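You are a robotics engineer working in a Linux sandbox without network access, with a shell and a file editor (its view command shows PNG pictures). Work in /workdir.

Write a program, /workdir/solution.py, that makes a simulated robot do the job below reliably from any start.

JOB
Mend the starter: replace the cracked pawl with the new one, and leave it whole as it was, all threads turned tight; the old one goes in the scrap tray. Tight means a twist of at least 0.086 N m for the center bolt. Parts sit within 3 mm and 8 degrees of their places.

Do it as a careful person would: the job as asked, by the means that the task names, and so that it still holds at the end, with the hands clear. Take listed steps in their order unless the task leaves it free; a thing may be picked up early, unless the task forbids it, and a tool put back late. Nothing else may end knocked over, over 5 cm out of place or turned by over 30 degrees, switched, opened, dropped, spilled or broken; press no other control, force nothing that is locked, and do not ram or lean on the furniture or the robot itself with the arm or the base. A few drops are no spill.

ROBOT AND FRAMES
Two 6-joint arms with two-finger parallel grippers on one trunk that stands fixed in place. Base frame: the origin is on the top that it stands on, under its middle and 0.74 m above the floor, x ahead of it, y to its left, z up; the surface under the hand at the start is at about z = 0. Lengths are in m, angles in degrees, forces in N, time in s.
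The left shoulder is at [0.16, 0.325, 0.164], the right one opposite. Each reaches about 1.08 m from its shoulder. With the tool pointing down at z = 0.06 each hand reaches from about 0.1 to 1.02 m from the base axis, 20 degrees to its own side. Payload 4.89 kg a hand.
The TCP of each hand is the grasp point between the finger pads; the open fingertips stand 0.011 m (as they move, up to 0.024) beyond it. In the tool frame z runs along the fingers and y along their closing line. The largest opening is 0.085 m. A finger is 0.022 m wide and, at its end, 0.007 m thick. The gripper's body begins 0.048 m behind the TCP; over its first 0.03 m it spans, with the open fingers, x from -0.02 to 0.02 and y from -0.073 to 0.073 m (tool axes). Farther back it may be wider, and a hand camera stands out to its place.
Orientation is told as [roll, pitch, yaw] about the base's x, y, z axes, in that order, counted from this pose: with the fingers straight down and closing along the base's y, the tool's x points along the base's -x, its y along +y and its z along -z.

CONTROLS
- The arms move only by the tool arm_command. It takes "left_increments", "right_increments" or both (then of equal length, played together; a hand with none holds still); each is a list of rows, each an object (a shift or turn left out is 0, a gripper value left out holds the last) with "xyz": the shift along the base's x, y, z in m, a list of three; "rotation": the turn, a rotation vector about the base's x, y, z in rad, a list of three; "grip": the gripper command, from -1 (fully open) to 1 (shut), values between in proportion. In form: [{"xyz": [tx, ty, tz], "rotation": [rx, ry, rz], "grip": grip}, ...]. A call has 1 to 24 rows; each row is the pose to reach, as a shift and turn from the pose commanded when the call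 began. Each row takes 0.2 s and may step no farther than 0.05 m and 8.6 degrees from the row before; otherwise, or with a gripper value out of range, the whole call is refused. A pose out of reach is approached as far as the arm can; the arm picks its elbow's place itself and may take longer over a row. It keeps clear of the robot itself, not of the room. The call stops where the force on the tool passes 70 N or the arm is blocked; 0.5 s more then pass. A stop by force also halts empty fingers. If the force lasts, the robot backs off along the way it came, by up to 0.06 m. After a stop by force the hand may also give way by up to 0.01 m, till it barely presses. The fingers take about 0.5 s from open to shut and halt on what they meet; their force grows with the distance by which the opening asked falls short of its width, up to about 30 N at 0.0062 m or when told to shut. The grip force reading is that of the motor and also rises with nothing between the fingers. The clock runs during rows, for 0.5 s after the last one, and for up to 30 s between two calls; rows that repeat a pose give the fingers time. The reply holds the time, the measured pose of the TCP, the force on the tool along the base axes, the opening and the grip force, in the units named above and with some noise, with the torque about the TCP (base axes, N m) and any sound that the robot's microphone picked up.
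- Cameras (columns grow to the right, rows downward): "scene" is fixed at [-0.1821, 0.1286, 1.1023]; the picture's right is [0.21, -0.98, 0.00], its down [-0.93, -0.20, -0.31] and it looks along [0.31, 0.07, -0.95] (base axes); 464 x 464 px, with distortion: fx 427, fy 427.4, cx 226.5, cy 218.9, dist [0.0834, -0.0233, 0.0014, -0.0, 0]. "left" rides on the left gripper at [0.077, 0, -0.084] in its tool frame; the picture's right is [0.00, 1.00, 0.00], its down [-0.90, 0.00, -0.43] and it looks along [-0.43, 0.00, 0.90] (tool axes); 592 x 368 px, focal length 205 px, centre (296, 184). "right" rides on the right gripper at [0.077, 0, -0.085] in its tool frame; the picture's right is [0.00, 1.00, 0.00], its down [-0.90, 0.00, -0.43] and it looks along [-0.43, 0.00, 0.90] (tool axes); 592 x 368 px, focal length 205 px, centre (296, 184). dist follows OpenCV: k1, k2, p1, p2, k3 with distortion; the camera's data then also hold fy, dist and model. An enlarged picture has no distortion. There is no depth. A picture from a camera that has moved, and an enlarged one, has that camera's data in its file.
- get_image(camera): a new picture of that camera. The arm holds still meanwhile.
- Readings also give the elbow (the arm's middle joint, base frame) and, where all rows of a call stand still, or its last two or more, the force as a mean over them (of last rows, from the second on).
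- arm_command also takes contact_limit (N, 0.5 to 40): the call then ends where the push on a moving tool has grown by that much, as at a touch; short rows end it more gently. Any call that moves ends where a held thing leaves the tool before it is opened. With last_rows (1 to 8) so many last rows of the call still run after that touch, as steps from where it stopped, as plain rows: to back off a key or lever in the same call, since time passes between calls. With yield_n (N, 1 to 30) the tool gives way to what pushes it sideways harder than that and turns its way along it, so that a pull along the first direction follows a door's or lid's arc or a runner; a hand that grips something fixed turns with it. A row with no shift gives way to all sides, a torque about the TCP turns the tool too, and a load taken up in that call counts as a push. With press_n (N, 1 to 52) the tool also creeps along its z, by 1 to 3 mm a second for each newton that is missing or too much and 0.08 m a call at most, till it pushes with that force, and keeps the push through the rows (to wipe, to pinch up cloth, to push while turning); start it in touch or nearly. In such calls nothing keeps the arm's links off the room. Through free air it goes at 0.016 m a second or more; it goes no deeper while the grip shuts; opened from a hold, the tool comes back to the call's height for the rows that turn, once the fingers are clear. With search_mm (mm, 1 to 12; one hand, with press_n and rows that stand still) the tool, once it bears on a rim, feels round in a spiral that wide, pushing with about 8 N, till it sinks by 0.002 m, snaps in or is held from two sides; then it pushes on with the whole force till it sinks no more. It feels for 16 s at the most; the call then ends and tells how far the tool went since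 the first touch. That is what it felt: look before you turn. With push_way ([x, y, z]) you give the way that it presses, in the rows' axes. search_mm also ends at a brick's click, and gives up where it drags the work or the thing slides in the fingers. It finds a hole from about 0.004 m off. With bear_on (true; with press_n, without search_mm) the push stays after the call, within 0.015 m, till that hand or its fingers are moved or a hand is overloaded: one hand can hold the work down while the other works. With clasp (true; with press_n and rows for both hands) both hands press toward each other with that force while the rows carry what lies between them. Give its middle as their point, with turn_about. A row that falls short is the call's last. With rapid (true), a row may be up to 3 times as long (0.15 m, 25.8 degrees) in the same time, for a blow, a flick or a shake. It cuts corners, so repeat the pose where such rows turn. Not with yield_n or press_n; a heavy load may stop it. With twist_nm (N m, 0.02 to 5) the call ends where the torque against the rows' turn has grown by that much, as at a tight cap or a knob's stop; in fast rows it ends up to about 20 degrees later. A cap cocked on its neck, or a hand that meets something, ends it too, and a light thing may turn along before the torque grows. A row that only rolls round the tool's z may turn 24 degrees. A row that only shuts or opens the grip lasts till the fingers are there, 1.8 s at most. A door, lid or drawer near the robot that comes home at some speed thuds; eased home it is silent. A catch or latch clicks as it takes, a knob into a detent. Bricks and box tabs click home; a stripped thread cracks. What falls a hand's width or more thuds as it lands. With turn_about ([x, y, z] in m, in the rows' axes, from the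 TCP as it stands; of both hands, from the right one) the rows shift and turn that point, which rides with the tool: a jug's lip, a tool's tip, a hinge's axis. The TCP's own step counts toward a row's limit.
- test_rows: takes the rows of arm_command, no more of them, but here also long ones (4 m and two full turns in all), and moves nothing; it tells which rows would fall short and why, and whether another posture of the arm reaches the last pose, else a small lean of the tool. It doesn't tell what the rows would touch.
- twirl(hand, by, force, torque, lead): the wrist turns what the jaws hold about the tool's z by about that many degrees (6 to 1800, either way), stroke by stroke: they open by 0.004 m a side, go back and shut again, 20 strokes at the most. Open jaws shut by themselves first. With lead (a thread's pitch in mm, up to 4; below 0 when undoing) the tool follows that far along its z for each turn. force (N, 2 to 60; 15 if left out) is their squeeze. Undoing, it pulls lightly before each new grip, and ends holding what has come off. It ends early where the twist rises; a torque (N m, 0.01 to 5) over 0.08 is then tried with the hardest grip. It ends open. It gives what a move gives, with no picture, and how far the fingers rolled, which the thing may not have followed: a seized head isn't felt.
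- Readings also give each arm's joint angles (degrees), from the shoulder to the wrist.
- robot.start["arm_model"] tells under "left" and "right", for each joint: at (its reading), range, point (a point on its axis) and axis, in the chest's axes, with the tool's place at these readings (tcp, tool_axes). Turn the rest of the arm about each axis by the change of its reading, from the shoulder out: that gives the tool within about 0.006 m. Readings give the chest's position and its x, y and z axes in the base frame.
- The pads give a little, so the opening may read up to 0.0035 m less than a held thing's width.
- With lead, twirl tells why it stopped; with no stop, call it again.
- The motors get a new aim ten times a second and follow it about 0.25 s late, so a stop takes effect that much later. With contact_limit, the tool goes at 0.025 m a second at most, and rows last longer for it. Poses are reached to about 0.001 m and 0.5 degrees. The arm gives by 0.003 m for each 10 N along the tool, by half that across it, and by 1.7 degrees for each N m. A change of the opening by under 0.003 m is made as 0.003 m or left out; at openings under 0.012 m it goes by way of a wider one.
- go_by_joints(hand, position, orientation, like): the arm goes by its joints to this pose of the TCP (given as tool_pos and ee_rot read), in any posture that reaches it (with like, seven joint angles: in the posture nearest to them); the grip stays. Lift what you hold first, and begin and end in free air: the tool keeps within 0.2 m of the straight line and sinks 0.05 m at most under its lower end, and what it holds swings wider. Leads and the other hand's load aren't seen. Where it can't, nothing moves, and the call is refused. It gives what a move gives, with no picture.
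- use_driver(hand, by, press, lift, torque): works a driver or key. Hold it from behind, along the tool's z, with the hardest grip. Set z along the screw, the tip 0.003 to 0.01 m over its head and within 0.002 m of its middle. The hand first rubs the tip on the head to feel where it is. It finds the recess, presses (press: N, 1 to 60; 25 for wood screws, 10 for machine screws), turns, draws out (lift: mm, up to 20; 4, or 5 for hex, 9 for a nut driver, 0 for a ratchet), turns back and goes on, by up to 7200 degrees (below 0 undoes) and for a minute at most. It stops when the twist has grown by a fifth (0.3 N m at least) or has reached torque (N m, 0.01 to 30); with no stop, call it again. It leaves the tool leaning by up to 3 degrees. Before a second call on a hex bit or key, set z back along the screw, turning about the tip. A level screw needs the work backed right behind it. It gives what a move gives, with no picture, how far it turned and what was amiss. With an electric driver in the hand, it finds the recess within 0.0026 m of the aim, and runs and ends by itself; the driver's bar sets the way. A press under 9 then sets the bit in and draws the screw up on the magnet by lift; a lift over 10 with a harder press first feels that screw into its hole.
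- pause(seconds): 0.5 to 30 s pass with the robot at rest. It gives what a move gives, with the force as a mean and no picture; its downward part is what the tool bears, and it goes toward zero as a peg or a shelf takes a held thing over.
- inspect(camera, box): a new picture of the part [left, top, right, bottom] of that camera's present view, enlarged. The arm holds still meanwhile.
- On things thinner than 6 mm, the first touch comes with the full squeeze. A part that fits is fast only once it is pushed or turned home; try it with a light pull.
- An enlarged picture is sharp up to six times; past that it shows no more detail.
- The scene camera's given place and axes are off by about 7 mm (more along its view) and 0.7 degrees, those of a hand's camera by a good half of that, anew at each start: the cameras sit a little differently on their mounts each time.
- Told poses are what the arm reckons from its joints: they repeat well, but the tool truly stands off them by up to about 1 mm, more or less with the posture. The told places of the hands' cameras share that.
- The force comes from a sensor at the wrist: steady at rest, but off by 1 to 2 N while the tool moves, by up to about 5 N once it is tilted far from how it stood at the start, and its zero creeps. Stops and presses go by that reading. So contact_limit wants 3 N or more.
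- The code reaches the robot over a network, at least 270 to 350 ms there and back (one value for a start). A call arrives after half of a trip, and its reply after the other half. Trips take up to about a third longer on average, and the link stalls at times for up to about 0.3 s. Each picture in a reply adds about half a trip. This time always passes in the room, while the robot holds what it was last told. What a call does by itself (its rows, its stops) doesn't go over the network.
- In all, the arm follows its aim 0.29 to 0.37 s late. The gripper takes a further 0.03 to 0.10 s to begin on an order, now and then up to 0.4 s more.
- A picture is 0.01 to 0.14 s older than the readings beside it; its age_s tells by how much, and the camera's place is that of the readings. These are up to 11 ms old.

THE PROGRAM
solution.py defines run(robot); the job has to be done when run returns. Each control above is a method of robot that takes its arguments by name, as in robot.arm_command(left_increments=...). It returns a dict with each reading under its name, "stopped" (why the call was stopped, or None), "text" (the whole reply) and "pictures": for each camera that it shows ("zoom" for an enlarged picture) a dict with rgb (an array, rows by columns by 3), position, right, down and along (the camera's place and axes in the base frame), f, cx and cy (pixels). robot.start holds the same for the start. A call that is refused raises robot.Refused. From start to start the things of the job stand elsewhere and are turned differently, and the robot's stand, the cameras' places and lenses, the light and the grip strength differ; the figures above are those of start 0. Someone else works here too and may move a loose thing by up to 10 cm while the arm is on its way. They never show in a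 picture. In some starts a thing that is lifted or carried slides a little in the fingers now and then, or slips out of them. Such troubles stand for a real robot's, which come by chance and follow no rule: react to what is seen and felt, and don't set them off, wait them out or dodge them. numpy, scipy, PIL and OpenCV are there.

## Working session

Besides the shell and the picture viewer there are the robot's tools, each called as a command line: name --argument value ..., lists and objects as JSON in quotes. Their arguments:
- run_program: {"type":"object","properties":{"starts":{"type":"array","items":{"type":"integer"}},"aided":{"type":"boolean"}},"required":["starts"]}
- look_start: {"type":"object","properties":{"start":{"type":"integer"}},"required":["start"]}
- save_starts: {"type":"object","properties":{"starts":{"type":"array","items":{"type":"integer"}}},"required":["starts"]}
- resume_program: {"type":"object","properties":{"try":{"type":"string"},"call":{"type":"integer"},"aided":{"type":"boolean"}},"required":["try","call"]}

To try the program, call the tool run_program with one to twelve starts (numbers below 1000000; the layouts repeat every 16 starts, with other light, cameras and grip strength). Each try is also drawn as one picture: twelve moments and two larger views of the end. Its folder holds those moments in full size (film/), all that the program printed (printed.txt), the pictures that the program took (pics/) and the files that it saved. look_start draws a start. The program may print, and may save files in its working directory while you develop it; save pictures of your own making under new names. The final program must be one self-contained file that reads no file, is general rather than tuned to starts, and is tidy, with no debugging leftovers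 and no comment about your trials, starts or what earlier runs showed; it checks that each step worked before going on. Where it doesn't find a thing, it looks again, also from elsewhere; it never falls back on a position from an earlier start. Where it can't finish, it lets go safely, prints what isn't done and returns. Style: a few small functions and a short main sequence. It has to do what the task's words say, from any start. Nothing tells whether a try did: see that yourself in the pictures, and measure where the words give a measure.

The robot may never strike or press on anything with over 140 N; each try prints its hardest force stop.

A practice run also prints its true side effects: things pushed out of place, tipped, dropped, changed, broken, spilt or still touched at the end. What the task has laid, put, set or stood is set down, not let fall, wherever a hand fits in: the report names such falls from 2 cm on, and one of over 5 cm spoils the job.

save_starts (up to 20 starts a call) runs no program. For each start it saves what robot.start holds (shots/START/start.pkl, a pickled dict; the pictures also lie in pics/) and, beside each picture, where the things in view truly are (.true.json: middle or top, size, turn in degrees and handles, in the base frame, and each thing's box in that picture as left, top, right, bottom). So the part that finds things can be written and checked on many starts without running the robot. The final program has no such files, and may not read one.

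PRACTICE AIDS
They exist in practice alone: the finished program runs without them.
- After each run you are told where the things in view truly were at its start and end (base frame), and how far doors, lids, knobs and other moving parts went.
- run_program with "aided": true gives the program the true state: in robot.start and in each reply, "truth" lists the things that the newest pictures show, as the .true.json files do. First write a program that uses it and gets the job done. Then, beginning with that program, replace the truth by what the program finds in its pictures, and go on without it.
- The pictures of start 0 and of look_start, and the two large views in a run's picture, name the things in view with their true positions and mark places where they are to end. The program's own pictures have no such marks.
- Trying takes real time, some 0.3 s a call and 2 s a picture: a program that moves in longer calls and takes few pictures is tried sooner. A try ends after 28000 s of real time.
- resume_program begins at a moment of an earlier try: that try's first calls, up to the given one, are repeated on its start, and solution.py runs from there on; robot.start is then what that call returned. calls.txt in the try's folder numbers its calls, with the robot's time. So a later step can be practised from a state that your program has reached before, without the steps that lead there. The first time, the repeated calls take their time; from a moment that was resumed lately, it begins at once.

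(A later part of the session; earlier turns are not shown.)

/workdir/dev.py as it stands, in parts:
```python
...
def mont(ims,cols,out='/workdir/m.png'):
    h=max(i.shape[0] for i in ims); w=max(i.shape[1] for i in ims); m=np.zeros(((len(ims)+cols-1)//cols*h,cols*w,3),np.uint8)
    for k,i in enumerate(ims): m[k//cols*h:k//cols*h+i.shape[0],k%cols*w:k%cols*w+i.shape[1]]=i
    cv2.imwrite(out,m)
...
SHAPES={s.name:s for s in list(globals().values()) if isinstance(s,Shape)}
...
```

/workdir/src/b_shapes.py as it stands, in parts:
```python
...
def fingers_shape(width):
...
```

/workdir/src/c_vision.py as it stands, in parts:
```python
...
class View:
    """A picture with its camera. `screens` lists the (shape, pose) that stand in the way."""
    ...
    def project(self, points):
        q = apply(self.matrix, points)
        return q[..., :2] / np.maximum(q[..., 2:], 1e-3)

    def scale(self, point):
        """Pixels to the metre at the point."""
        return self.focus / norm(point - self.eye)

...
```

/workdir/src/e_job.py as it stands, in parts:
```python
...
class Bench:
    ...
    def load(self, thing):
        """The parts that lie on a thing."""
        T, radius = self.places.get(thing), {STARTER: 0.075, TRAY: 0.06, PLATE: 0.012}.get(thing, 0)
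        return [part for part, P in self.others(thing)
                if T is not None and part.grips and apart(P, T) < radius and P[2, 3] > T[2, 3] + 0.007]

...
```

run_program --starts '[33,48,50,51,52,53,55,56,57,59,61,62]' --aided true

```text
start 33: the program ran to its end; ended at 518 s after 237 calls; force stops 0; side effects: none; picture: runs/030_start33/film.png
truly, at the start (base frame, m): recoil starter middle [0.16, 0.223, 0.027], turned -66.0 degrees; friction plate middle [0.145, 0.216, 0.044], turned -66.0 degrees; electrical tape roll middle [0.529, -0.03, 0.57], turned -87.0 degrees; recoil starter leaflet middle [0.451, 0.035, 0.133], turned -83.0 degrees; silicone spray can middle [0.529, 0.47, 0.661], turned -86.0 degrees; oil filter middle [0.529, -0.24, 0.601], turned -92.0 degrees
truly, at the end (base frame, m): recoil starter middle [0.16, 0.226, 0.027], turned -65.0 degrees; new pawl middle [-0.001, -0.098, 0.006], turned 67.0 degrees; starter pawl middle [0.166, 0.234, 0.032], turned 115.0 degrees; friction plate middle [0.16, 0.197, 0.047], turned -75.0 degrees; spacer washer middle [0.183, 0.163, 0.034], turned 168.0 degrees; center bolt middle [0.188, 0.108, 0.01], turned -55.0 degrees; cracked pawl middle [0.124, 0.203, 0.032], turned -65.0 degrees; recoil starter leaflet middle [0.451, 0.035, 0.133], turned -83.0 degrees; scrap tray middle [0.135, -0.22, 0.015], turned -90.0 degrees
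tight 40 undo 110 loose 134 tight 7
plate [160, 197, 47] y-75 t34; washer [183, 163, 34] y168 t180; bolt [188, 108, 10] y-55 t105;
end 516.9 cpu 11

start 48: the program ran to its end; ended at 533 s after 238 calls; force stops 0; side effects: none; picture: runs/030_start48/film.png
truly, at the start (base frame, m): recoil starter middle [0.184, 0.173, 0.027], turned -90.0 degrees; new pawl middle [0.146, 0.001, 0.006], turned 19.0 degrees; friction plate middle [0.168, 0.173, 0.044], turned -90.0 degrees; center bolt middle [0.168, 0.173, 0.053], turned -90.0 degrees; cracked pawl middle [0.142, 0.167, 0.032], turned -90.0 degrees; scrap top [0.051, -0.122, 0.004], turned 2.0 degrees; recoil starter leaflet middle [0.499, 0.115, 0.133], turned -81.0 degrees; electrical tape roll middle [0.579, 0.02, 0.57], turned -87.0 degrees; oil filter middle [0.579, -0.19, 0.601], turned -92.0 degrees
truly, at the end (base frame, m): recoil starter middle [0.185, 0.175, 0.027], turned -88.0 degrees; new pawl middle [0.146, 0.001, 0.006], turned 19.0 degrees; starter pawl middle [0.194, 0.181, 0.032], turned 92.0 degrees; friction plate middle [0.213, 0.143, 0.039], turned -101.0 degrees; spacer washer middle [0.22, 0.138, 0.047], turned -105.0 degrees; center bolt middle [0.217, 0.14, 0.048], turned -73.0 degrees; cracked pawl middle [0.143, 0.168, 0.032], turned -88.0 degrees; scrap top [0.051, -0.122, 0.004], turned 2.0 degrees; recoil starter leaflet middle [0.499, 0.115, 0.133], turned -81.0 degrees; scrap tray middle [0.051, -0.122, 0.015], turned 2.0 degrees
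tight 5 undo 0 loose 102 tight 0
plate [213, 143, 39] y-101 t12; washer [220, 138, 47] y-105 t12; bolt [217, 140, 48] y-73 t12;
end 532.3 cpu 11

start 50: the program ran to its end; ended at 518 s after 238 calls; force stops 0; side effects: none; picture: runs/030_start50/film.png
truly, at the start (base frame, m): recoil starter middle [0.036, -0.176, 0.027], turned 99.0 degrees; new pawl middle [0.134, 0.11, 0.006], turned -21.0 degrees; starter pawl middle [0.028, -0.183, 0.032], turned -81.0 degrees; friction plate middle [0.052, -0.173, 0.044], turned 99.0 degrees; spacer washer middle [0.052, -0.173, 0.054], turned 99.0 degrees; center bolt middle [0.052, -0.173, 0.053], turned 99.0 degrees; cracked pawl middle [0.077, -0.164, 0.032], turned 99.0 degrees; scrap top [0.015, 0.22, 0.004], turned 90.0 degrees
truly, at the end (base frame, m): recoil starter middle [0.037, -0.178, 0.027], turned 100.0 degrees; starter pawl middle [0.029, -0.185, 0.032], turned -80.0 degrees; friction plate middle [0.09, -0.164, 0.042], turned 89.0 degrees; spacer washer middle [0.17, -0.153, 0.004], turned -114.0 degrees; center bolt middle [0.177, -0.112, 0.01], turned 155.0 degrees; cracked pawl middle [0.077, -0.165, 0.032], turned 101.0 degrees; scrap top [0.015, 0.22, 0.004], turned 90.0 degrees; scrap tray middle [0.015, 0.22, 0.015], turned 90.0 degrees; recoil starter leaflet middle [-0.262, -0.135, 0.133], turned 87.0 degrees
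tight 4 undo 1 loose 104 tight 0
plate [90, -164, 42] y89 t23; washer [170, -153, 4] y-114 t0; bolt [177, -112, 10] y155 t105;
end 517.2 cpu 11

start 51: the program ran to its end; ended at 523 s after 238 calls; force stops 0; side effects: none; picture: runs/030_start51/film.png
truly, at the start (base frame, m): recoil starter middle [0.058, -0.179, 0.027], turned 91.0 degrees; new pawl middle [0.116, -0.036, 0.006], turned 61.0 degrees; friction plate middle [0.074, -0.179, 0.044], turned 91.0 degrees; spacer washer middle [0.074, -0.179, 0.054], turned 91.0 degrees; center bolt middle [0.074, -0.179, 0.053], turned 91.0 degrees; cracked pawl middle [0.1, -0.172, 0.032], turned 91.0 degrees; scrap top [0.015, 0.17, 0.004], turned 90.0 degrees
truly, at the end (base frame, m): recoil starter middle [0.06, -0.182, 0.027], turned 92.0 degrees; new pawl middle [0.116, -0.036, 0.006], turned 61.0 degrees; starter pawl middle [0.05, -0.187, 0.032], turned -88.0 degrees; friction plate middle [0.159, -0.121, 0.006], turned 59.0 degrees; spacer washer middle [0.218, -0.097, 0.01], turned 98.0 degrees; center bolt middle [0.216, -0.092, 0.01], turned 49.0 degrees; cracked pawl middle [0.101, -0.174, 0.032], turned 92.0 degrees; scrap top [0.015, 0.17, 0.004], turned 90.0 degrees; scrap tray middle [0.015, 0.17, 0.015], turned 90.0 degrees; recoil starter leaflet middle [-0.18, -0.23, 0.133], turned 88.0 degrees
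tight 5 undo 0 loose 106 tight 1
plate [159, -121, 6] y59 t0; washer [218, -97, 10] y98 t135; bolt [216, -92, 10] y49 t104;
end 521.9 cpu 11

start 52: the program ran to its end; ended at 516 s after 237 calls; force stops 0; side effects: none; picture: runs/030_start52/film.png
truly, at the start (base frame, m): recoil starter middle [0.174, 0.141, 0.027], turned -108.0 degrees; new pawl middle [0.106, -0.059, 0.006], turned -10.0 degrees; friction plate middle [0.159, 0.146, 0.044], turned -108.0 degrees; center bolt middle [0.159, 0.146, 0.053], turned -108.0 degrees; cracked pawl middle [0.132, 0.148, 0.032], turned -108.0 degrees; scrap top [0.135, -0.22, 0.004], turned -90.0 degrees; recoil starter leaflet middle [0.445, 0.171, 0.133], turned -89.0 degrees
truly, at the end (base frame, m): recoil starter middle [0.176, 0.143, 0.027], turned -108.0 degrees; new pawl middle [0.106, -0.059, 0.006], turned -10.0 degrees; starter pawl middle [0.186, 0.145, 0.033], turned 72.0 degrees; friction plate middle [0.18, 0.107, 0.041], turned -123.0 degrees; spacer washer middle [0.18, 0.106, 0.05], turned -126.0 degrees; center bolt middle [0.181, 0.108, 0.05], turned -93.0 degrees; cracked pawl middle [0.134, 0.15, 0.032], turned -108.0 degrees; scrap top [0.135, -0.22, 0.004], turned -90.0 degrees; recoil starter leaflet middle [0.445, 0.171, 0.133], turned -89.0 degrees; scrap tray middle [0.135, -0.22, 0.015], turned -90.0 degrees
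tight 5 undo 1 loose 103 tight 1
plate [180, 107, 41] y-123 t10; washer [180, 106, 50] y-126 t10; bolt [181, 108, 50] y-93 t10;
end 514.9 cpu 11

start 53: the program ran to its end; ended at 907 s after 464 calls; force stops 0; side effects: none; picture: runs/030_start53/film.png
truly, at the start (base frame, m): recoil starter middle [0.068, 0.161, 0.027], turned -104.0 degrees; new pawl middle [0.02, -0.143, 0.006], turned 173.0 degrees; starter pawl middle [0.078, 0.164, 0.032], turned 76.0 degrees; friction plate middle [0.052, 0.165, 0.044], turned -104.0 degrees; spacer washer middle [0.052, 0.165, 0.054], turned -104.0 degrees; center bolt middle [0.052, 0.165, 0.053], turned -104.0 degrees; cracked pawl middle [0.025, 0.165, 0.032], turned -104.0 degrees; scrap top [0.135, -0.22, 0.004], turned -90.0 degrees; recoil starter leaflet middle [0.395, 0.01, 0.133], turned -107.0 degrees
truly, at the end (base frame, m): recoil starter middle [0.066, 0.163, 0.027], turned -103.0 degrees; new pawl middle [0.02, -0.143, 0.006], turned 173.0 degrees; starter pawl middle [0.076, 0.167, 0.032], turned 78.0 degrees; friction plate middle [0.192, 0.075, 0.006], turned -161.0 degrees; spacer washer middle [0.191, 0.075, 0.015], turned 11.0 degrees; center bolt middle [0.108, 0.082, 0.014], turned 116.0 degrees; cracked pawl middle [0.024, 0.167, 0.032], turned -103.0 degrees; scrap top [0.135, -0.22, 0.004], turned -90.0 degrees; recoil starter leaflet middle [0.395, 0.01, 0.133], turned -107.0 degrees; scrap tray middle [0.135, -0.22, 0.015], turned -90.0 degrees
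tight 4 undo 1 loose 107 tight 1
lift_plate: a part slipped out of the fingers.|no hand can take the center bolt.|no hand can take the center bolt.|no hand can take the center bolt.
plate [192, 75, 6] y-161 t0; washer [191, 75, 15] y11 t0; bolt [108, 82, 14] y116 t180;
end 906.2 cpu 60

start 55: the program ran to its end; ended at 515 s after 237 calls; force stops 0; side effects: none; picture: runs/030_start55/film.png
truly, at the start (base frame, m): recoil starter middle [0.043, -0.195, 0.027], turned 137.0 degrees; new pawl middle [0.242, -0.12, 0.006], turned -92.0 degrees; friction plate middle [0.054, -0.183, 0.044], turned 137.0 degrees; spacer washer middle [0.054, -0.183, 0.054], turned 137.0 degrees; center bolt middle [0.054, -0.183, 0.053], turned 137.0 degrees; cracked pawl middle [0.068, -0.16, 0.032], turned 137.0 degrees
truly, at the end (base frame, m): recoil starter middle [0.044, -0.199, 0.027], turned 137.0 degrees; new pawl middle [0.242, -0.12, 0.006], turned -92.0 degrees; starter pawl middle [0.041, -0.209, 0.032], turned -43.0 degrees; friction plate middle [0.09, -0.169, 0.041], turned 127.0 degrees; spacer washer middle [0.208, -0.104, 0.004], turned 120.0 degrees; center bolt middle [0.145, -0.134, 0.01], turned 103.0 degrees; cracked pawl middle [0.068, -0.164, 0.032], turned 137.0 degrees; scrap top [0.015, 0.17, 0.004], turned 90.0 degrees; scrap tray middle [0.015, 0.17, 0.015], turned 90.0 degrees
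tight 4 undo 0 loose 107 tight 6
plate [90, -169, 41] y127 t23; washer [208, -104, 4] y120 t180; bolt [145, -134, 10] y103 t105;
end 514.7 cpu 11

start 56: the program ran to its end; ended at 515 s after 235 calls; force stops 0; side effects: none; picture: runs/030_start56/film.png
truly, at the start (base frame, m): recoil starter middle [0.173, 0.022, 0.027], turned -84.0 degrees; new pawl middle [0.136, -0.173, 0.006], turned -123.0 degrees; friction plate middle [0.157, 0.021, 0.044], turned -84.0 degrees; center bolt middle [0.157, 0.021, 0.053], turned -84.0 degrees; cracked pawl middle [0.132, 0.013, 0.032], turned -84.0 degrees; scrap top [0.009, -0.192, 0.004], turned -89.0 degrees; recoil starter leaflet middle [0.432, 0.106, 0.133], turned -88.0 degrees
truly, at the end (base frame, m): recoil starter middle [0.174, 0.024, 0.027], turned -84.0 degrees; new pawl middle [0.136, -0.173, 0.006], turned -123.0 degrees; starter pawl middle [0.183, 0.031, 0.032], turned 96.0 degrees; friction plate middle [0.134, 0.122, 0.006], turned -121.0 degrees; spacer washer middle [0.121, 0.161, 0.004], turned 155.0 degrees; center bolt middle [0.111, 0.209, 0.014], turned 106.0 degrees; cracked pawl middle [0.133, 0.014, 0.032], turned -84.0 degrees; scrap top [0.009, -0.192, 0.004], turned -89.0 degrees; recoil starter leaflet middle [0.432, 0.106, 0.133], turned -88.0 degrees; scrap tray middle [0.009, -0.192, 0.015], turned -89.0 degrees
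tight 40 undo 110 loose 108 tight 7
plate [134, 122, 6] y-121 t0; washer [121, 161, 4] y155 t180; bolt [111, 209, 14] y106 t180;
end 514.8 cpu 11

start 57: the program ran to its end; ended at 535 s after 238 calls; force stops 0; side effects: none; picture: runs/030_start57/film.png
truly, at the start (base frame, m): recoil starter middle [0.044, -0.17, 0.027], turned 109.0 degrees; new pawl middle [0.111, -0.017, 0.006], turned 89.0 degrees; starter pawl middle [0.037, -0.179, 0.032], turned -71.0 degrees; friction plate middle [0.059, -0.165, 0.044], turned 109.0 degrees; spacer washer middle [0.059, -0.165, 0.054], turned 109.0 degrees; center bolt middle [0.059, -0.165, 0.053], turned 109.0 degrees; cracked pawl middle [0.082, -0.151, 0.032], turned 109.0 degrees; scrap top [0.015, 0.17, 0.004], turned 90.0 degrees
truly, at the end (base frame, m): recoil starter middle [0.044, -0.173, 0.027], turned 109.0 degrees; new pawl middle [0.111, -0.017, 0.006], turned 89.0 degrees; starter pawl middle [0.037, -0.181, 0.032], turned -71.0 degrees; friction plate middle [0.169, -0.165, 0.006], turned 145.0 degrees; spacer washer middle [0.168, -0.165, 0.015], turned 145.0 degrees; center bolt middle [0.166, -0.163, 0.015], turned -156.0 degrees; cracked pawl middle [0.082, -0.153, 0.032], turned 109.0 degrees; recoil starter leaflet middle [-0.224, -0.043, 0.133], turned 87.0 degrees; scrap tray middle [0.015, 0.17, 0.015], turned 90.0 degrees
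tight 6 undo 0 loose 96 tight 1
plate [169, -165, 6] y145 t0; washer [168, -165, 15] y145 t0; bolt [166, -163, 15] y-156 t0;
end 533.8 cpu 11

start 59: the program ran to its end; ended at 518 s after 237 calls; force stops 0; side effects: none; picture: runs/030_start59/film.png
truly, at the start (base frame, m): recoil starter middle [0.011, -0.174, 0.027], turned 95.0 degrees; new pawl middle [0.204, 0.099, 0.006], turned -71.0 degrees; starter pawl middle [0.002, -0.18, 0.032], turned -85.0 degrees; friction plate middle [0.027, -0.172, 0.044], turned 95.0 degrees; spacer washer middle [0.027, -0.172, 0.054], turned 95.0 degrees; center bolt middle [0.027, -0.172, 0.053], turned 95.0 degrees; cracked pawl middle [0.052, -0.164, 0.032], turned 95.0 degrees; scrap top [0.015, 0.17, 0.004], turned 90.0 degrees
truly, at the end (base frame, m): recoil starter middle [0.012, -0.175, 0.027], turned 96.0 degrees; new pawl middle [0.204, 0.099, 0.006], turned -71.0 degrees; starter pawl middle [0.003, -0.182, 0.032], turned -84.0 degrees; friction plate middle [0.094, -0.147, 0.036], turned 45.0 degrees; spacer washer middle [0.099, -0.143, 0.045], turned 53.0 degrees; center bolt middle [0.097, -0.146, 0.045], turned -131.0 degrees; cracked pawl middle [0.052, -0.165, 0.032], turned 97.0 degrees; scrap top [0.015, 0.17, 0.004], turned 90.0 degrees; scrap tray middle [0.015, 0.17, 0.015], turned 90.0 degrees; recoil starter leaflet middle [-0.287, -0.178, 0.133], turned 94.0 degrees
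tight 10 undo 0 loose 102 tight 0
plate [94, -147, 36] y45 t0; washer [99, -143, 45] y53 t0; bolt [97, -146, 45] y-131 t0;
end 516.9 cpu 11

start 61: the program ran to its end; ended at 538 s after 238 calls; force stops 0; side effects: none; picture: runs/030_start61/film.png
truly, at the start (base frame, m): recoil starter middle [0.053, -0.239, 0.027], turned 97.0 degrees; new pawl middle [0.209, 0.03, 0.006], turned 175.0 degrees; starter pawl middle [0.044, -0.246, 0.032], turned -83.0 degrees; friction plate middle [0.069, -0.237, 0.044], turned 97.0 degrees; spacer washer middle [0.069, -0.237, 0.054], turned 97.0 degrees; center bolt middle [0.069, -0.237, 0.053], turned 97.0 degrees; cracked pawl middle [0.094, -0.228, 0.032], turned 97.0 degrees; scrap top [0.015, 0.17, 0.004], turned 90.0 degrees
truly, at the end (base frame, m): recoil starter middle [0.053, -0.241, 0.027], turned 99.0 degrees; new pawl middle [0.209, 0.03, 0.006], turned 175.0 degrees; starter pawl middle [0.045, -0.248, 0.032], turned -81.0 degrees; friction plate middle [0.135, -0.164, 0.006], turned 59.0 degrees; spacer washer middle [0.176, -0.135, 0.004], turned -138.0 degrees; center bolt middle [0.256, -0.018, 0.01], turned -34.0 degrees; cracked pawl middle [0.094, -0.229, 0.032], turned 99.0 degrees; scrap top [0.015, 0.17, 0.004], turned 90.0 degrees; scrap tray middle [0.015, 0.17, 0.015], turned 90.0 degrees; recoil starter leaflet middle [-0.212, -0.055, 0.133], turned 86.0 degrees
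tight 8 undo 0 loose 95 tight 1
plate [135, -164, 6] y59 t0; washer [176, -135, 4] y-138 t180; bolt [256, -18, 10] y-34 t105;
end 536.9 cpu 11

start 62: the program ran to its end; ended at 530 s after 237 calls; force stops 0; side effects: none; picture: runs/030_start62/film.png
truly, at the start (base frame, m): recoil starter middle [0.022, -0.203, 0.027], turned 89.0 degrees; new pawl middle [0.156, 0.02, 0.006], turned 67.0 degrees; starter pawl middle [0.012, -0.209, 0.032], turned -91.0 degrees; friction plate middle [0.038, -0.204, 0.044], turned 89.0 degrees; spacer washer middle [0.038, -0.204, 0.054], turned 89.0 degrees; center bolt middle [0.038, -0.204, 0.053], turned 89.0 degrees; cracked pawl middle [0.064, -0.198, 0.032], turned 89.0 degrees; scrap top [0.015, 0.17, 0.004], turned 90.0 degrees
truly, at the end (base frame, m): recoil starter middle [0.023, -0.206, 0.027], turned 89.0 degrees; new pawl middle [0.156, 0.02, 0.006], turned 67.0 degrees; starter pawl middle [0.014, -0.212, 0.032], turned -90.0 degrees; friction plate middle [0.077, -0.193, 0.042], turned 80.0 degrees; spacer washer middle [0.098, -0.196, 0.039], turned 85.0 degrees; center bolt middle [0.196, -0.169, 0.01], turned 147.0 degrees; cracked pawl middle [0.065, -0.201, 0.032], turned 91.0 degrees; scrap top [0.015, 0.17, 0.004], turned 90.0 degrees; scrap tray middle [0.015, 0.17, 0.015], turned 90.0 degrees; recoil starter leaflet middle [-0.203, -0.266, 0.133], turned 87.0 degrees
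tight 5 undo 0 loose 102 tight 1
plate [77, -193, 42] y80 t25; washer [98, -196, 39] y85 t60; bolt [196, -169, 10] y147 t105;
end 529.5 cpu 11
```

```bash
cd /workdir; cat >> off.py <<'E'
def snap(k,run='030',tag='0'):
    d=pickle.load(open(f'/workdir/runs/{run}_start{k}/snap_{tag}.pkl','rb')); vs=[]
    for e in d['views']:
        v=View.__new__(View); v.rgb=np.float32(cv2.imdecode(e['rgb'],1)); v.camera=e['camera']; v.eye=v.camera[:3,3]; v.matrix=e['matrix']; v.focus=e['focus']
        v.screens=[(fingers_shape(w),T) for w,T in e['screens']]; v.half=e['half']; vs.append(v)
    d['places']={SHAPES[n]:T for n,T in d['places'].items()}
    return vs,d
def crop(im,v,p,z,h=0.028,size=200):
    u,w=(v.project(np.array(p))+.5)*z; r=h*v.scale(np.array(p))*z
    M=np.float32([[size/2/r,0,size/2-u*size/2/r],[0,size/2/r,size/2-w*size/2/r]]); return cv2.warpAffine(im,M,(size,size),flags=cv2.INTER_CUBIC)
KS=[33,48,50,51,52,53,55,56,57,59,61,62]
E
python - <<'E'
from off import *
ims=[]
for k in (33,50,51,53,56,62):
    vs,d=snap(k); vs=[v for v in vs if v.half<0.1]
    for n in ('center bolt','spacer washer'):
        for v in vs: ims.append(crop(v.rgb[:,:,::-1].astype('uint8'),v,d['truth'][n]['centre'],1))
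mont(ims,6)
E
```

```text
(no output)
```

View /workdir/m.png

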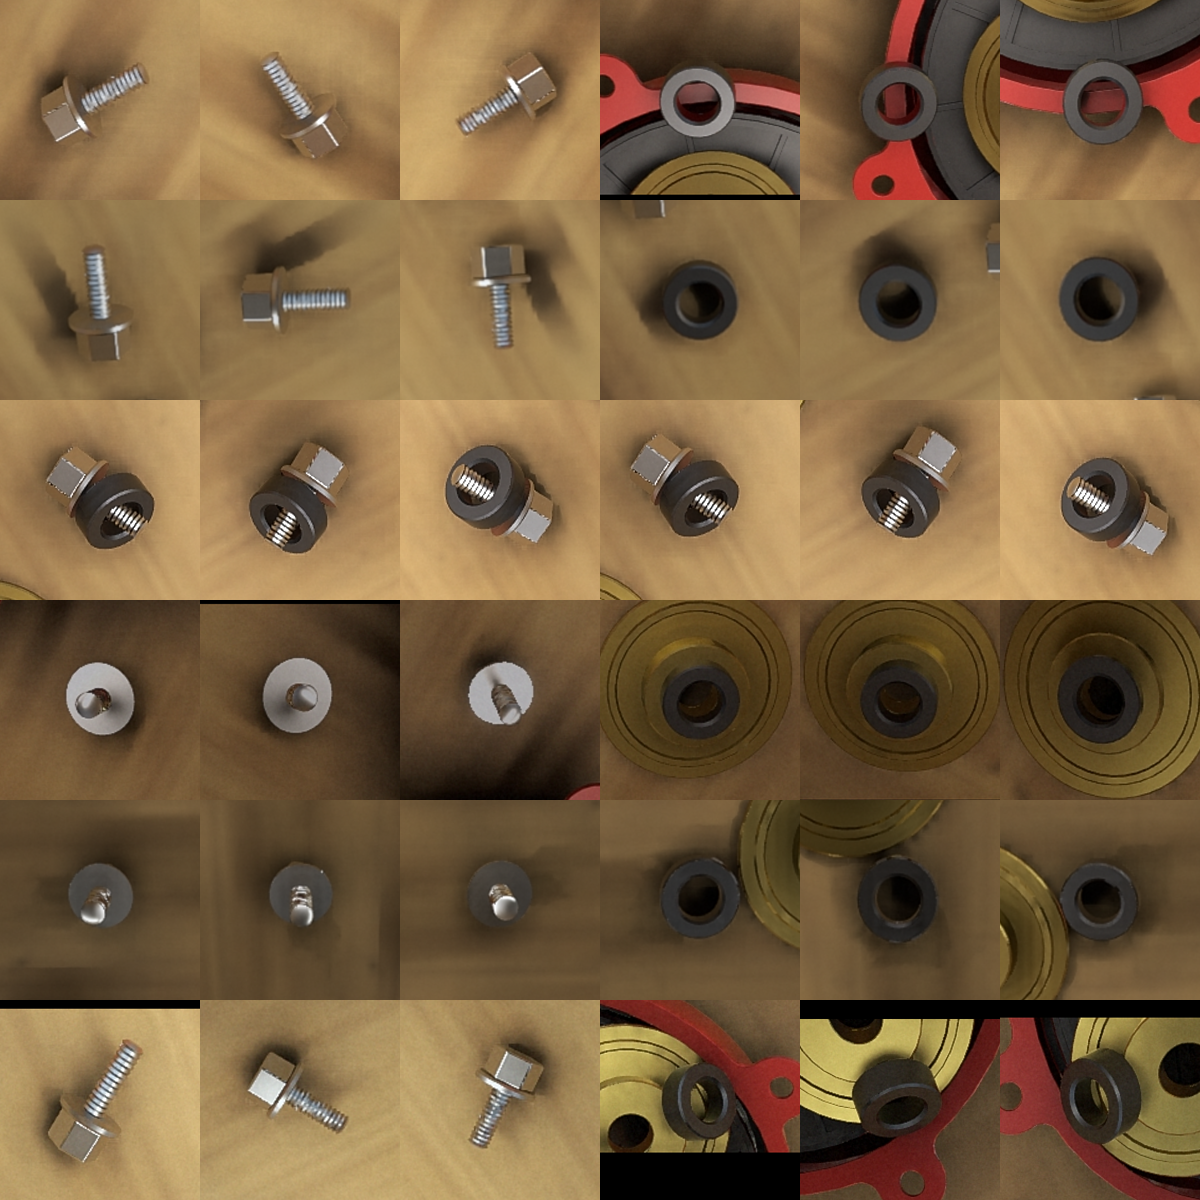

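```bash
cd /workdir && ls && wc -l src/*.py && cat mk.sh && cat src/a_geo.py src/b_shapes.py
```

```text
bundle.pkl
bundle.py
dev.py
e1.py
e10.py
e2.py
e3.py
e4.py
e5.py
e6.py
e7.py
e8.py
e9.py
ed.py
geo.py
lg.sh
lib0.py
log.txt
m.png
m2.png
m_scene.png
mk.sh
mont.py
mount8.npy
off.py
pics
runs
sets.pkl
shots
solution.py
src
src_v0
src_v1
st.py
start0
sv.py
t1.py
t10.py
t11.py
t12.py
t13.py
t2.py
t3.py
t4.py
t5.py
t6.py
t7.py
t8.py
t9.py
  134 src/a_geo.py
  105 src/b_shapes.py
  151 src/c_vision.py
  206 src/d_hand.py
   90 src/dbg.py
  447 src/e_job.py
 1133 total
cd /workdir; cat src/a_geo.py src/b_shapes.py src/c_vision.py src/d_hand.py "$@" > solution.py; python -c "import ast;ast.parse(open('solution.py').read())"
"""Replaces the cracked pawl of a recoil starter.

Poses are 4 x 4 matrices in the base frame. A hand's frame stands upright at the TCP: y is the
closing line, the fingers point along -z and the camera rides on the -x side.
"""
import contextlib
import functools
import itertools

import cv2
import numpy as np
from numpy.linalg import inv, norm
from scipy.spatial import ConvexHull
from scipy.spatial.transform import Rotation

MM = 0.001


class Trouble(Exception):
    """A step did not work out."""


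# ---------------------------------------------------------------- geometry

def pose(x=0.0, y=0.0, z=0.0, yaw=0.0, pitch=0.0, roll=0.0):
    T = np.eye(4)
    T[:3, :3] = Rotation.from_euler('xyz', [roll, pitch, yaw], degrees=True).as_matrix()
    T[:3, 3] = x, y, z
    return T


def apply(T, points):
    return points @ T[:3, :3].T + T[:3, 3]


def yaw_of(T):
    return np.degrees(np.arctan2(T[1, 0], T[0, 0]))


def wrap(angle, period=360):
    return (angle + period / 2) % period - period / 2


def apart(A, B):
    return norm(A[:2, 3] - B[:2, 3])


def tilt_of(T):
    return np.degrees(np.arccos(np.clip(T[2, 2], -1, 1)))


def upright(T):
    return pose(*T[:3, 3], yaw_of(T))


def above(T, height):
    return pose(z=height) @ T


def turned(poses, step):
    """The poses, each turned about the origin's z in steps all the way round."""
    return [pose(yaw=yaw) @ T for T in poses for yaw in range(0, 360, step)]


def circle(radius, n=24, centre=(0, 0), start=0, span=360):
    angles = np.radians(start + np.linspace(0, span, n, endpoint=span < 360))
    return centre + radius * np.c_[np.cos(angles), np.sin(angles)]


def box(x0, x1, y0, y1):
    return np.array([(x0, y0), (x1, y0), (x1, y1), (x0, y1)], float)


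def at(outline, z):
    """A flat outline at height z, from mm to m."""
    return np.c_[outline, np.full(len(outline), z)] * MM


def loop(outline, z):
    return at(np.vstack([outline, outline[:1]]), z)


def prism(outline, bottom, top):
    return np.vstack([at(outline, bottom), at(outline, top)])


def disc(radius, z, centre=(0, 0)):
    """A circle as a chain of chords whose middles lie on it."""
    n = int(12 + 1.2 * radius)
    return loop(circle(radius / np.cos(np.pi / n), n, centre), z)


class Shape:
    """A thing as the edges that show in pictures and the convex solids that it is made of.

    rests: the poses in which it can lie at the origin; grips: the hand's poses to take it, from its foot.
    """

    def __init__(self, name, lines, solids, spacing=2 * MM, rests=(), width=None, grips=()):
        self.name, self.rests, self.width, self.grips = name, rests, width, grips
        points, ways = [], []
        for a, b in itertools.chain(*(zip(line, line[1:]) for line in lines)):
            n = max(1, int(norm(b - a) / spacing))
            points += [a + (b - a) * (i + 0.5) / n for i in range(n)]
            ways += [(b - a) / norm(b - a)] * n
        self.points, self.ways = np.array(points), np.array(ways)
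        self.corners = np.vstack(solids)
        self.radius = norm(self.corners[:, :2], axis=1).max()
        self.solids = [np.unique(ConvexHull(s).equations.round(6), axis=0) for s in solids]

    def foot(self, T):
        """The frame beneath the shape when it lies at T: upright, unless the shape merely leans."""
        if 5 < tilt_of(T) < 32:
            return T @ pose(z=self.corners[:, 2].min())
        return pose(*T[:2, 3], apply(T, self.corners)[:, 2].min(), yaw_of(T))

    def hides(self, T, points, eye):
        """Which of the points the shape, standing at T, hides from the eye."""
        points, eye = apply(inv(T), points), apply(inv(T), eye)
        hidden = np.zeros(len(points), bool)
        for planes in self.solids:
            height = points @ planes[:, :3].T + planes[:, 3] + 0.15 * MM
            climb = (eye - points) @ planes[:, :3].T + 1e-12
            enter = np.where(climb < 0, -height / climb, 0).max(1, initial=0)
            leave = np.where(climb > 0, -height / climb, 1).min(1, initial=1)
            hidden |= enter < leave
        return hidden

    def distance(self, T, points):
        """About how far outside the shape the points lie."""
        points = apply(inv(T), points)
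        return np.min([(points @ s[:, :3].T + s[:, 3]).max(-1) for s in self.solids], 0)


# ---------------------------------------------------------------- the things (outlines in mm)

def starter_shape():
    lines = [disc(65, 29.6), disc(60.2, 26), disc(9.9, 38), disc(5.5, 54)]
    for angle in (-90, 30, 150):
        ear = circle(76.9, 1, start=angle)[0]
        lines += [disc(3.3, 29.6, ear), at(circle(9.25, 8, ear, angle - 70, 140), 29.6),
                  at(circle(70.9, 30, (0, 0), angle + 13, 94), 29.6)]
    return Shape('starter', lines, [prism(circle(70), 0, 26), prism(circle(10), 26, 38),
                                    prism(circle(5.5), 38, 54)])


def pawl_shape(name):
    """Its x runs from the pivot hole to the tip of the toe, and its origin is in the middle."""
    toe = np.array([(5.05, -2.17), (16.8, -2.3), (22.1, -0.7), (22.25, 0), (19.5, 5), (7.2, 9.7)])
    heel = np.vstack([toe[-1], circle(7.05, 10, (-15.2, 0), 101.6, 180), toe[0]])
    lines = [prism([corner], -6, 6) for corner in toe[[2, 4, 5]]]
    for z in (-6, 6):
        lines += [loop(np.vstack([heel[1:], toe[1:]]), z), disc(3.1, z, (-15.2, 0))]
    faces = [pose(z=0.006), pose(z=0.006, roll=180), pose(z=0.0088, roll=-90) @ pose(yaw=-6.7),
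             pose(z=0.0048, roll=90) @ pose(yaw=-8.5)]
    return Shape(name, lines, [prism(heel, -6, 6), prism(toe, -6, 6)], 1.5 * MM,
                 rests=turned(faces, 8), width=0.0445, grips=turned([pose(z=0.0244, yaw=90)], 180))


def tray_shape():
    rim = np.vstack([circle(10, 4, (55 * x, 40 * y), start, 90)
                     for x, y, start in [(1, 1, 0), (-1, 1, 90), (-1, -1, 180), (1, -1, 270)]])
    walls = [prism(side * wall, 0, 30) for side in (-1, 1)
             for wall in (box(62, 65, -45, 45), box(-60, 60, 47, 50))]
    return Shape('scrap tray', [loop(rim, 30), loop(rim - 3 * np.sign(rim), 30)],
                 [prism(rim, 0, 4)] + walls, 5 * MM, rests=turned([pose()], 4))


def plate_shape():
    lines = [disc(29, 2), disc(22.15, 2.8), disc(14.95, 3.1), disc(15, 11.4)]
    return Shape('friction plate', lines, [prism(circle(29), 0, 2), prism(circle(14.9), 2, 11.4)],
                 rests=[pose(), pose(z=0.012)] + turned([pose(z=0.007, roll=15)], 40),
                 width=0.03, grips=turned([pose(z=0.0285)], 30))


def washer_shape():
    lines = [disc(10.5, -3.3), disc(10.5, 3.1), disc(6.3, 3.75)]
    return Shape('spacer washer', lines, [prism(circle(10.4), -3.75, 3.1)], MM,
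                 rests=[pose(z=0.00375)] + turned([pose(z=0.0105, roll=roll) for roll in (35, 65, 90)], 12),
                 width=0.021, grips=turned([pose(z=0.0262)], 30))


def bolt_shape():
    """Its origin is just above the head, where the jaws' middle is when they take it lying."""
    lines = [loop(circle(7.3, 6), -3), disc(9, -12.3), disc(8.7, -11.1)]
    lines += [prism([(x, 0)], -30.5, -13) for x in (-4, 4)]
    solids = [prism(circle(7.3, 6), -11.1, -3), prism(circle(8.7), -12.5, -11.1), prism(circle(3.9), -31, -12.5)]
    faces = [pose(z=0.012, roll=75), pose(z=0.0085, roll=90), pose(z=0.006, roll=105)]
    return Shape('center bolt', lines, solids, MM, rests=turned(faces, 8),
                 width=0.0135, grips=turned([pose(z=0.027, yaw=90)], 180))


STARTER, TRAY, PLATE, WASHER, BOLT = starter_shape(), tray_shape(), plate_shape(), washer_shape(), bolt_shape()
OLD_PAWL, NEW_PAWL, GOOD_PAWL = map(pawl_shape, ('cracked pawl', 'new pawl', 'sound pawl'))
LEAFLET = Shape('leaflet', [], [np.vstack([at(box(-210, 210, 0, 193), 0), at(box(-210, 210, 130, 140), 265)])])

# Where the parts sit in the starter's frame.
PAWL_SEAT = pose(-0.009, -0.025, 0.026, -11.1) @ pose(0.0152)
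PLATE_SEAT = pose(z=0.038)
ON_PLATE = {WASHER: pose(z=0.01575), BOLT: pose(z=0.032)}
BOLT_TOP = 0.067


def finger_reach(width):
    """How far the fingertips stand beyond the TCP."""
    return np.interp(width, [0, 0.013, 0.03, 0.045, 0.06, 0.073, 0.085],
                     [0.024, 0.0243, 0.0235, 0.0218, 0.0189, 0.0152, 0.0107])


def fingers_shape(width):
    lines, solids = [], [prism(box(-20, 20, -40, 40), 48, 78)]
    tip = -finger_reach(width) / MM
    for side in (-1, 1):
        face, seam, back, link, knuckle = side * (width / MM / 2 + np.array([0.05, 1.57, 6.65, 16, 35]))
        lines += [MM * np.array(line) + (0, 0, tip * MM) for line in (
            [(-11, seam, 3.1), (-11, back, 3.1), (-11, back, 37), (-11, seam, 37), (-11, seam, 3.1)],
            [(-7, face, -0.4), (7, face, -0.4)], [(11, face, 5), (11, face, 36.9), (11, seam, 36.9)])]
        solids += [prism(box(-11, 11, face, back), tip + 3.1, tip + 36.9),
                   prism(box(-9, 9, face, back), tip, tip + 3.1),
                   prism(box(-7.5, 7.5, back, link), tip + 10, 48),
                   prism(box(-19, 19, back, knuckle), tip + 42, 60)]
    return Shape('fingers', lines, solids, 1 * MM)


# What each thing looks like from afar: (colour, points at which it shows that colour).
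PRINTS = np.vstack([circle(38, 8, (-25, 68)), circle(26, 6, (130, 72))]) * MM
BORDER = np.array([(x, 7) for x in range(-195, 196, 39)]
                  + [(x, y) for x in (65, 195) for y in (40, 80, 120)]) * MM
LOOKS = {
    STARTER: [('red', at(circle(67), 28)), ('grey', at(circle(48, 12), 26))],
    TRAY: [('yellow', at(np.vstack([circle(20, 6), circle(45, 12)]), 15)),
           ('wood', at(circle(105, 12), 0))],
    NEW_PAWL: [('white', at(np.vstack([[(0, 0)], circle(4, 4)]), 8)), ('wood', at(circle(36, 16), 0))],
    LEAFLET: [('white', BORDER @ [(1, 0, 0), (0, 0.45, 0.89)]),
              ('ink', PRINTS @ [(1, 0, 0), (0, 0.45, 0.89)]),
              ('wood', at([(x, -14) for x in range(-195, 196, 39)], 0))],
}
```

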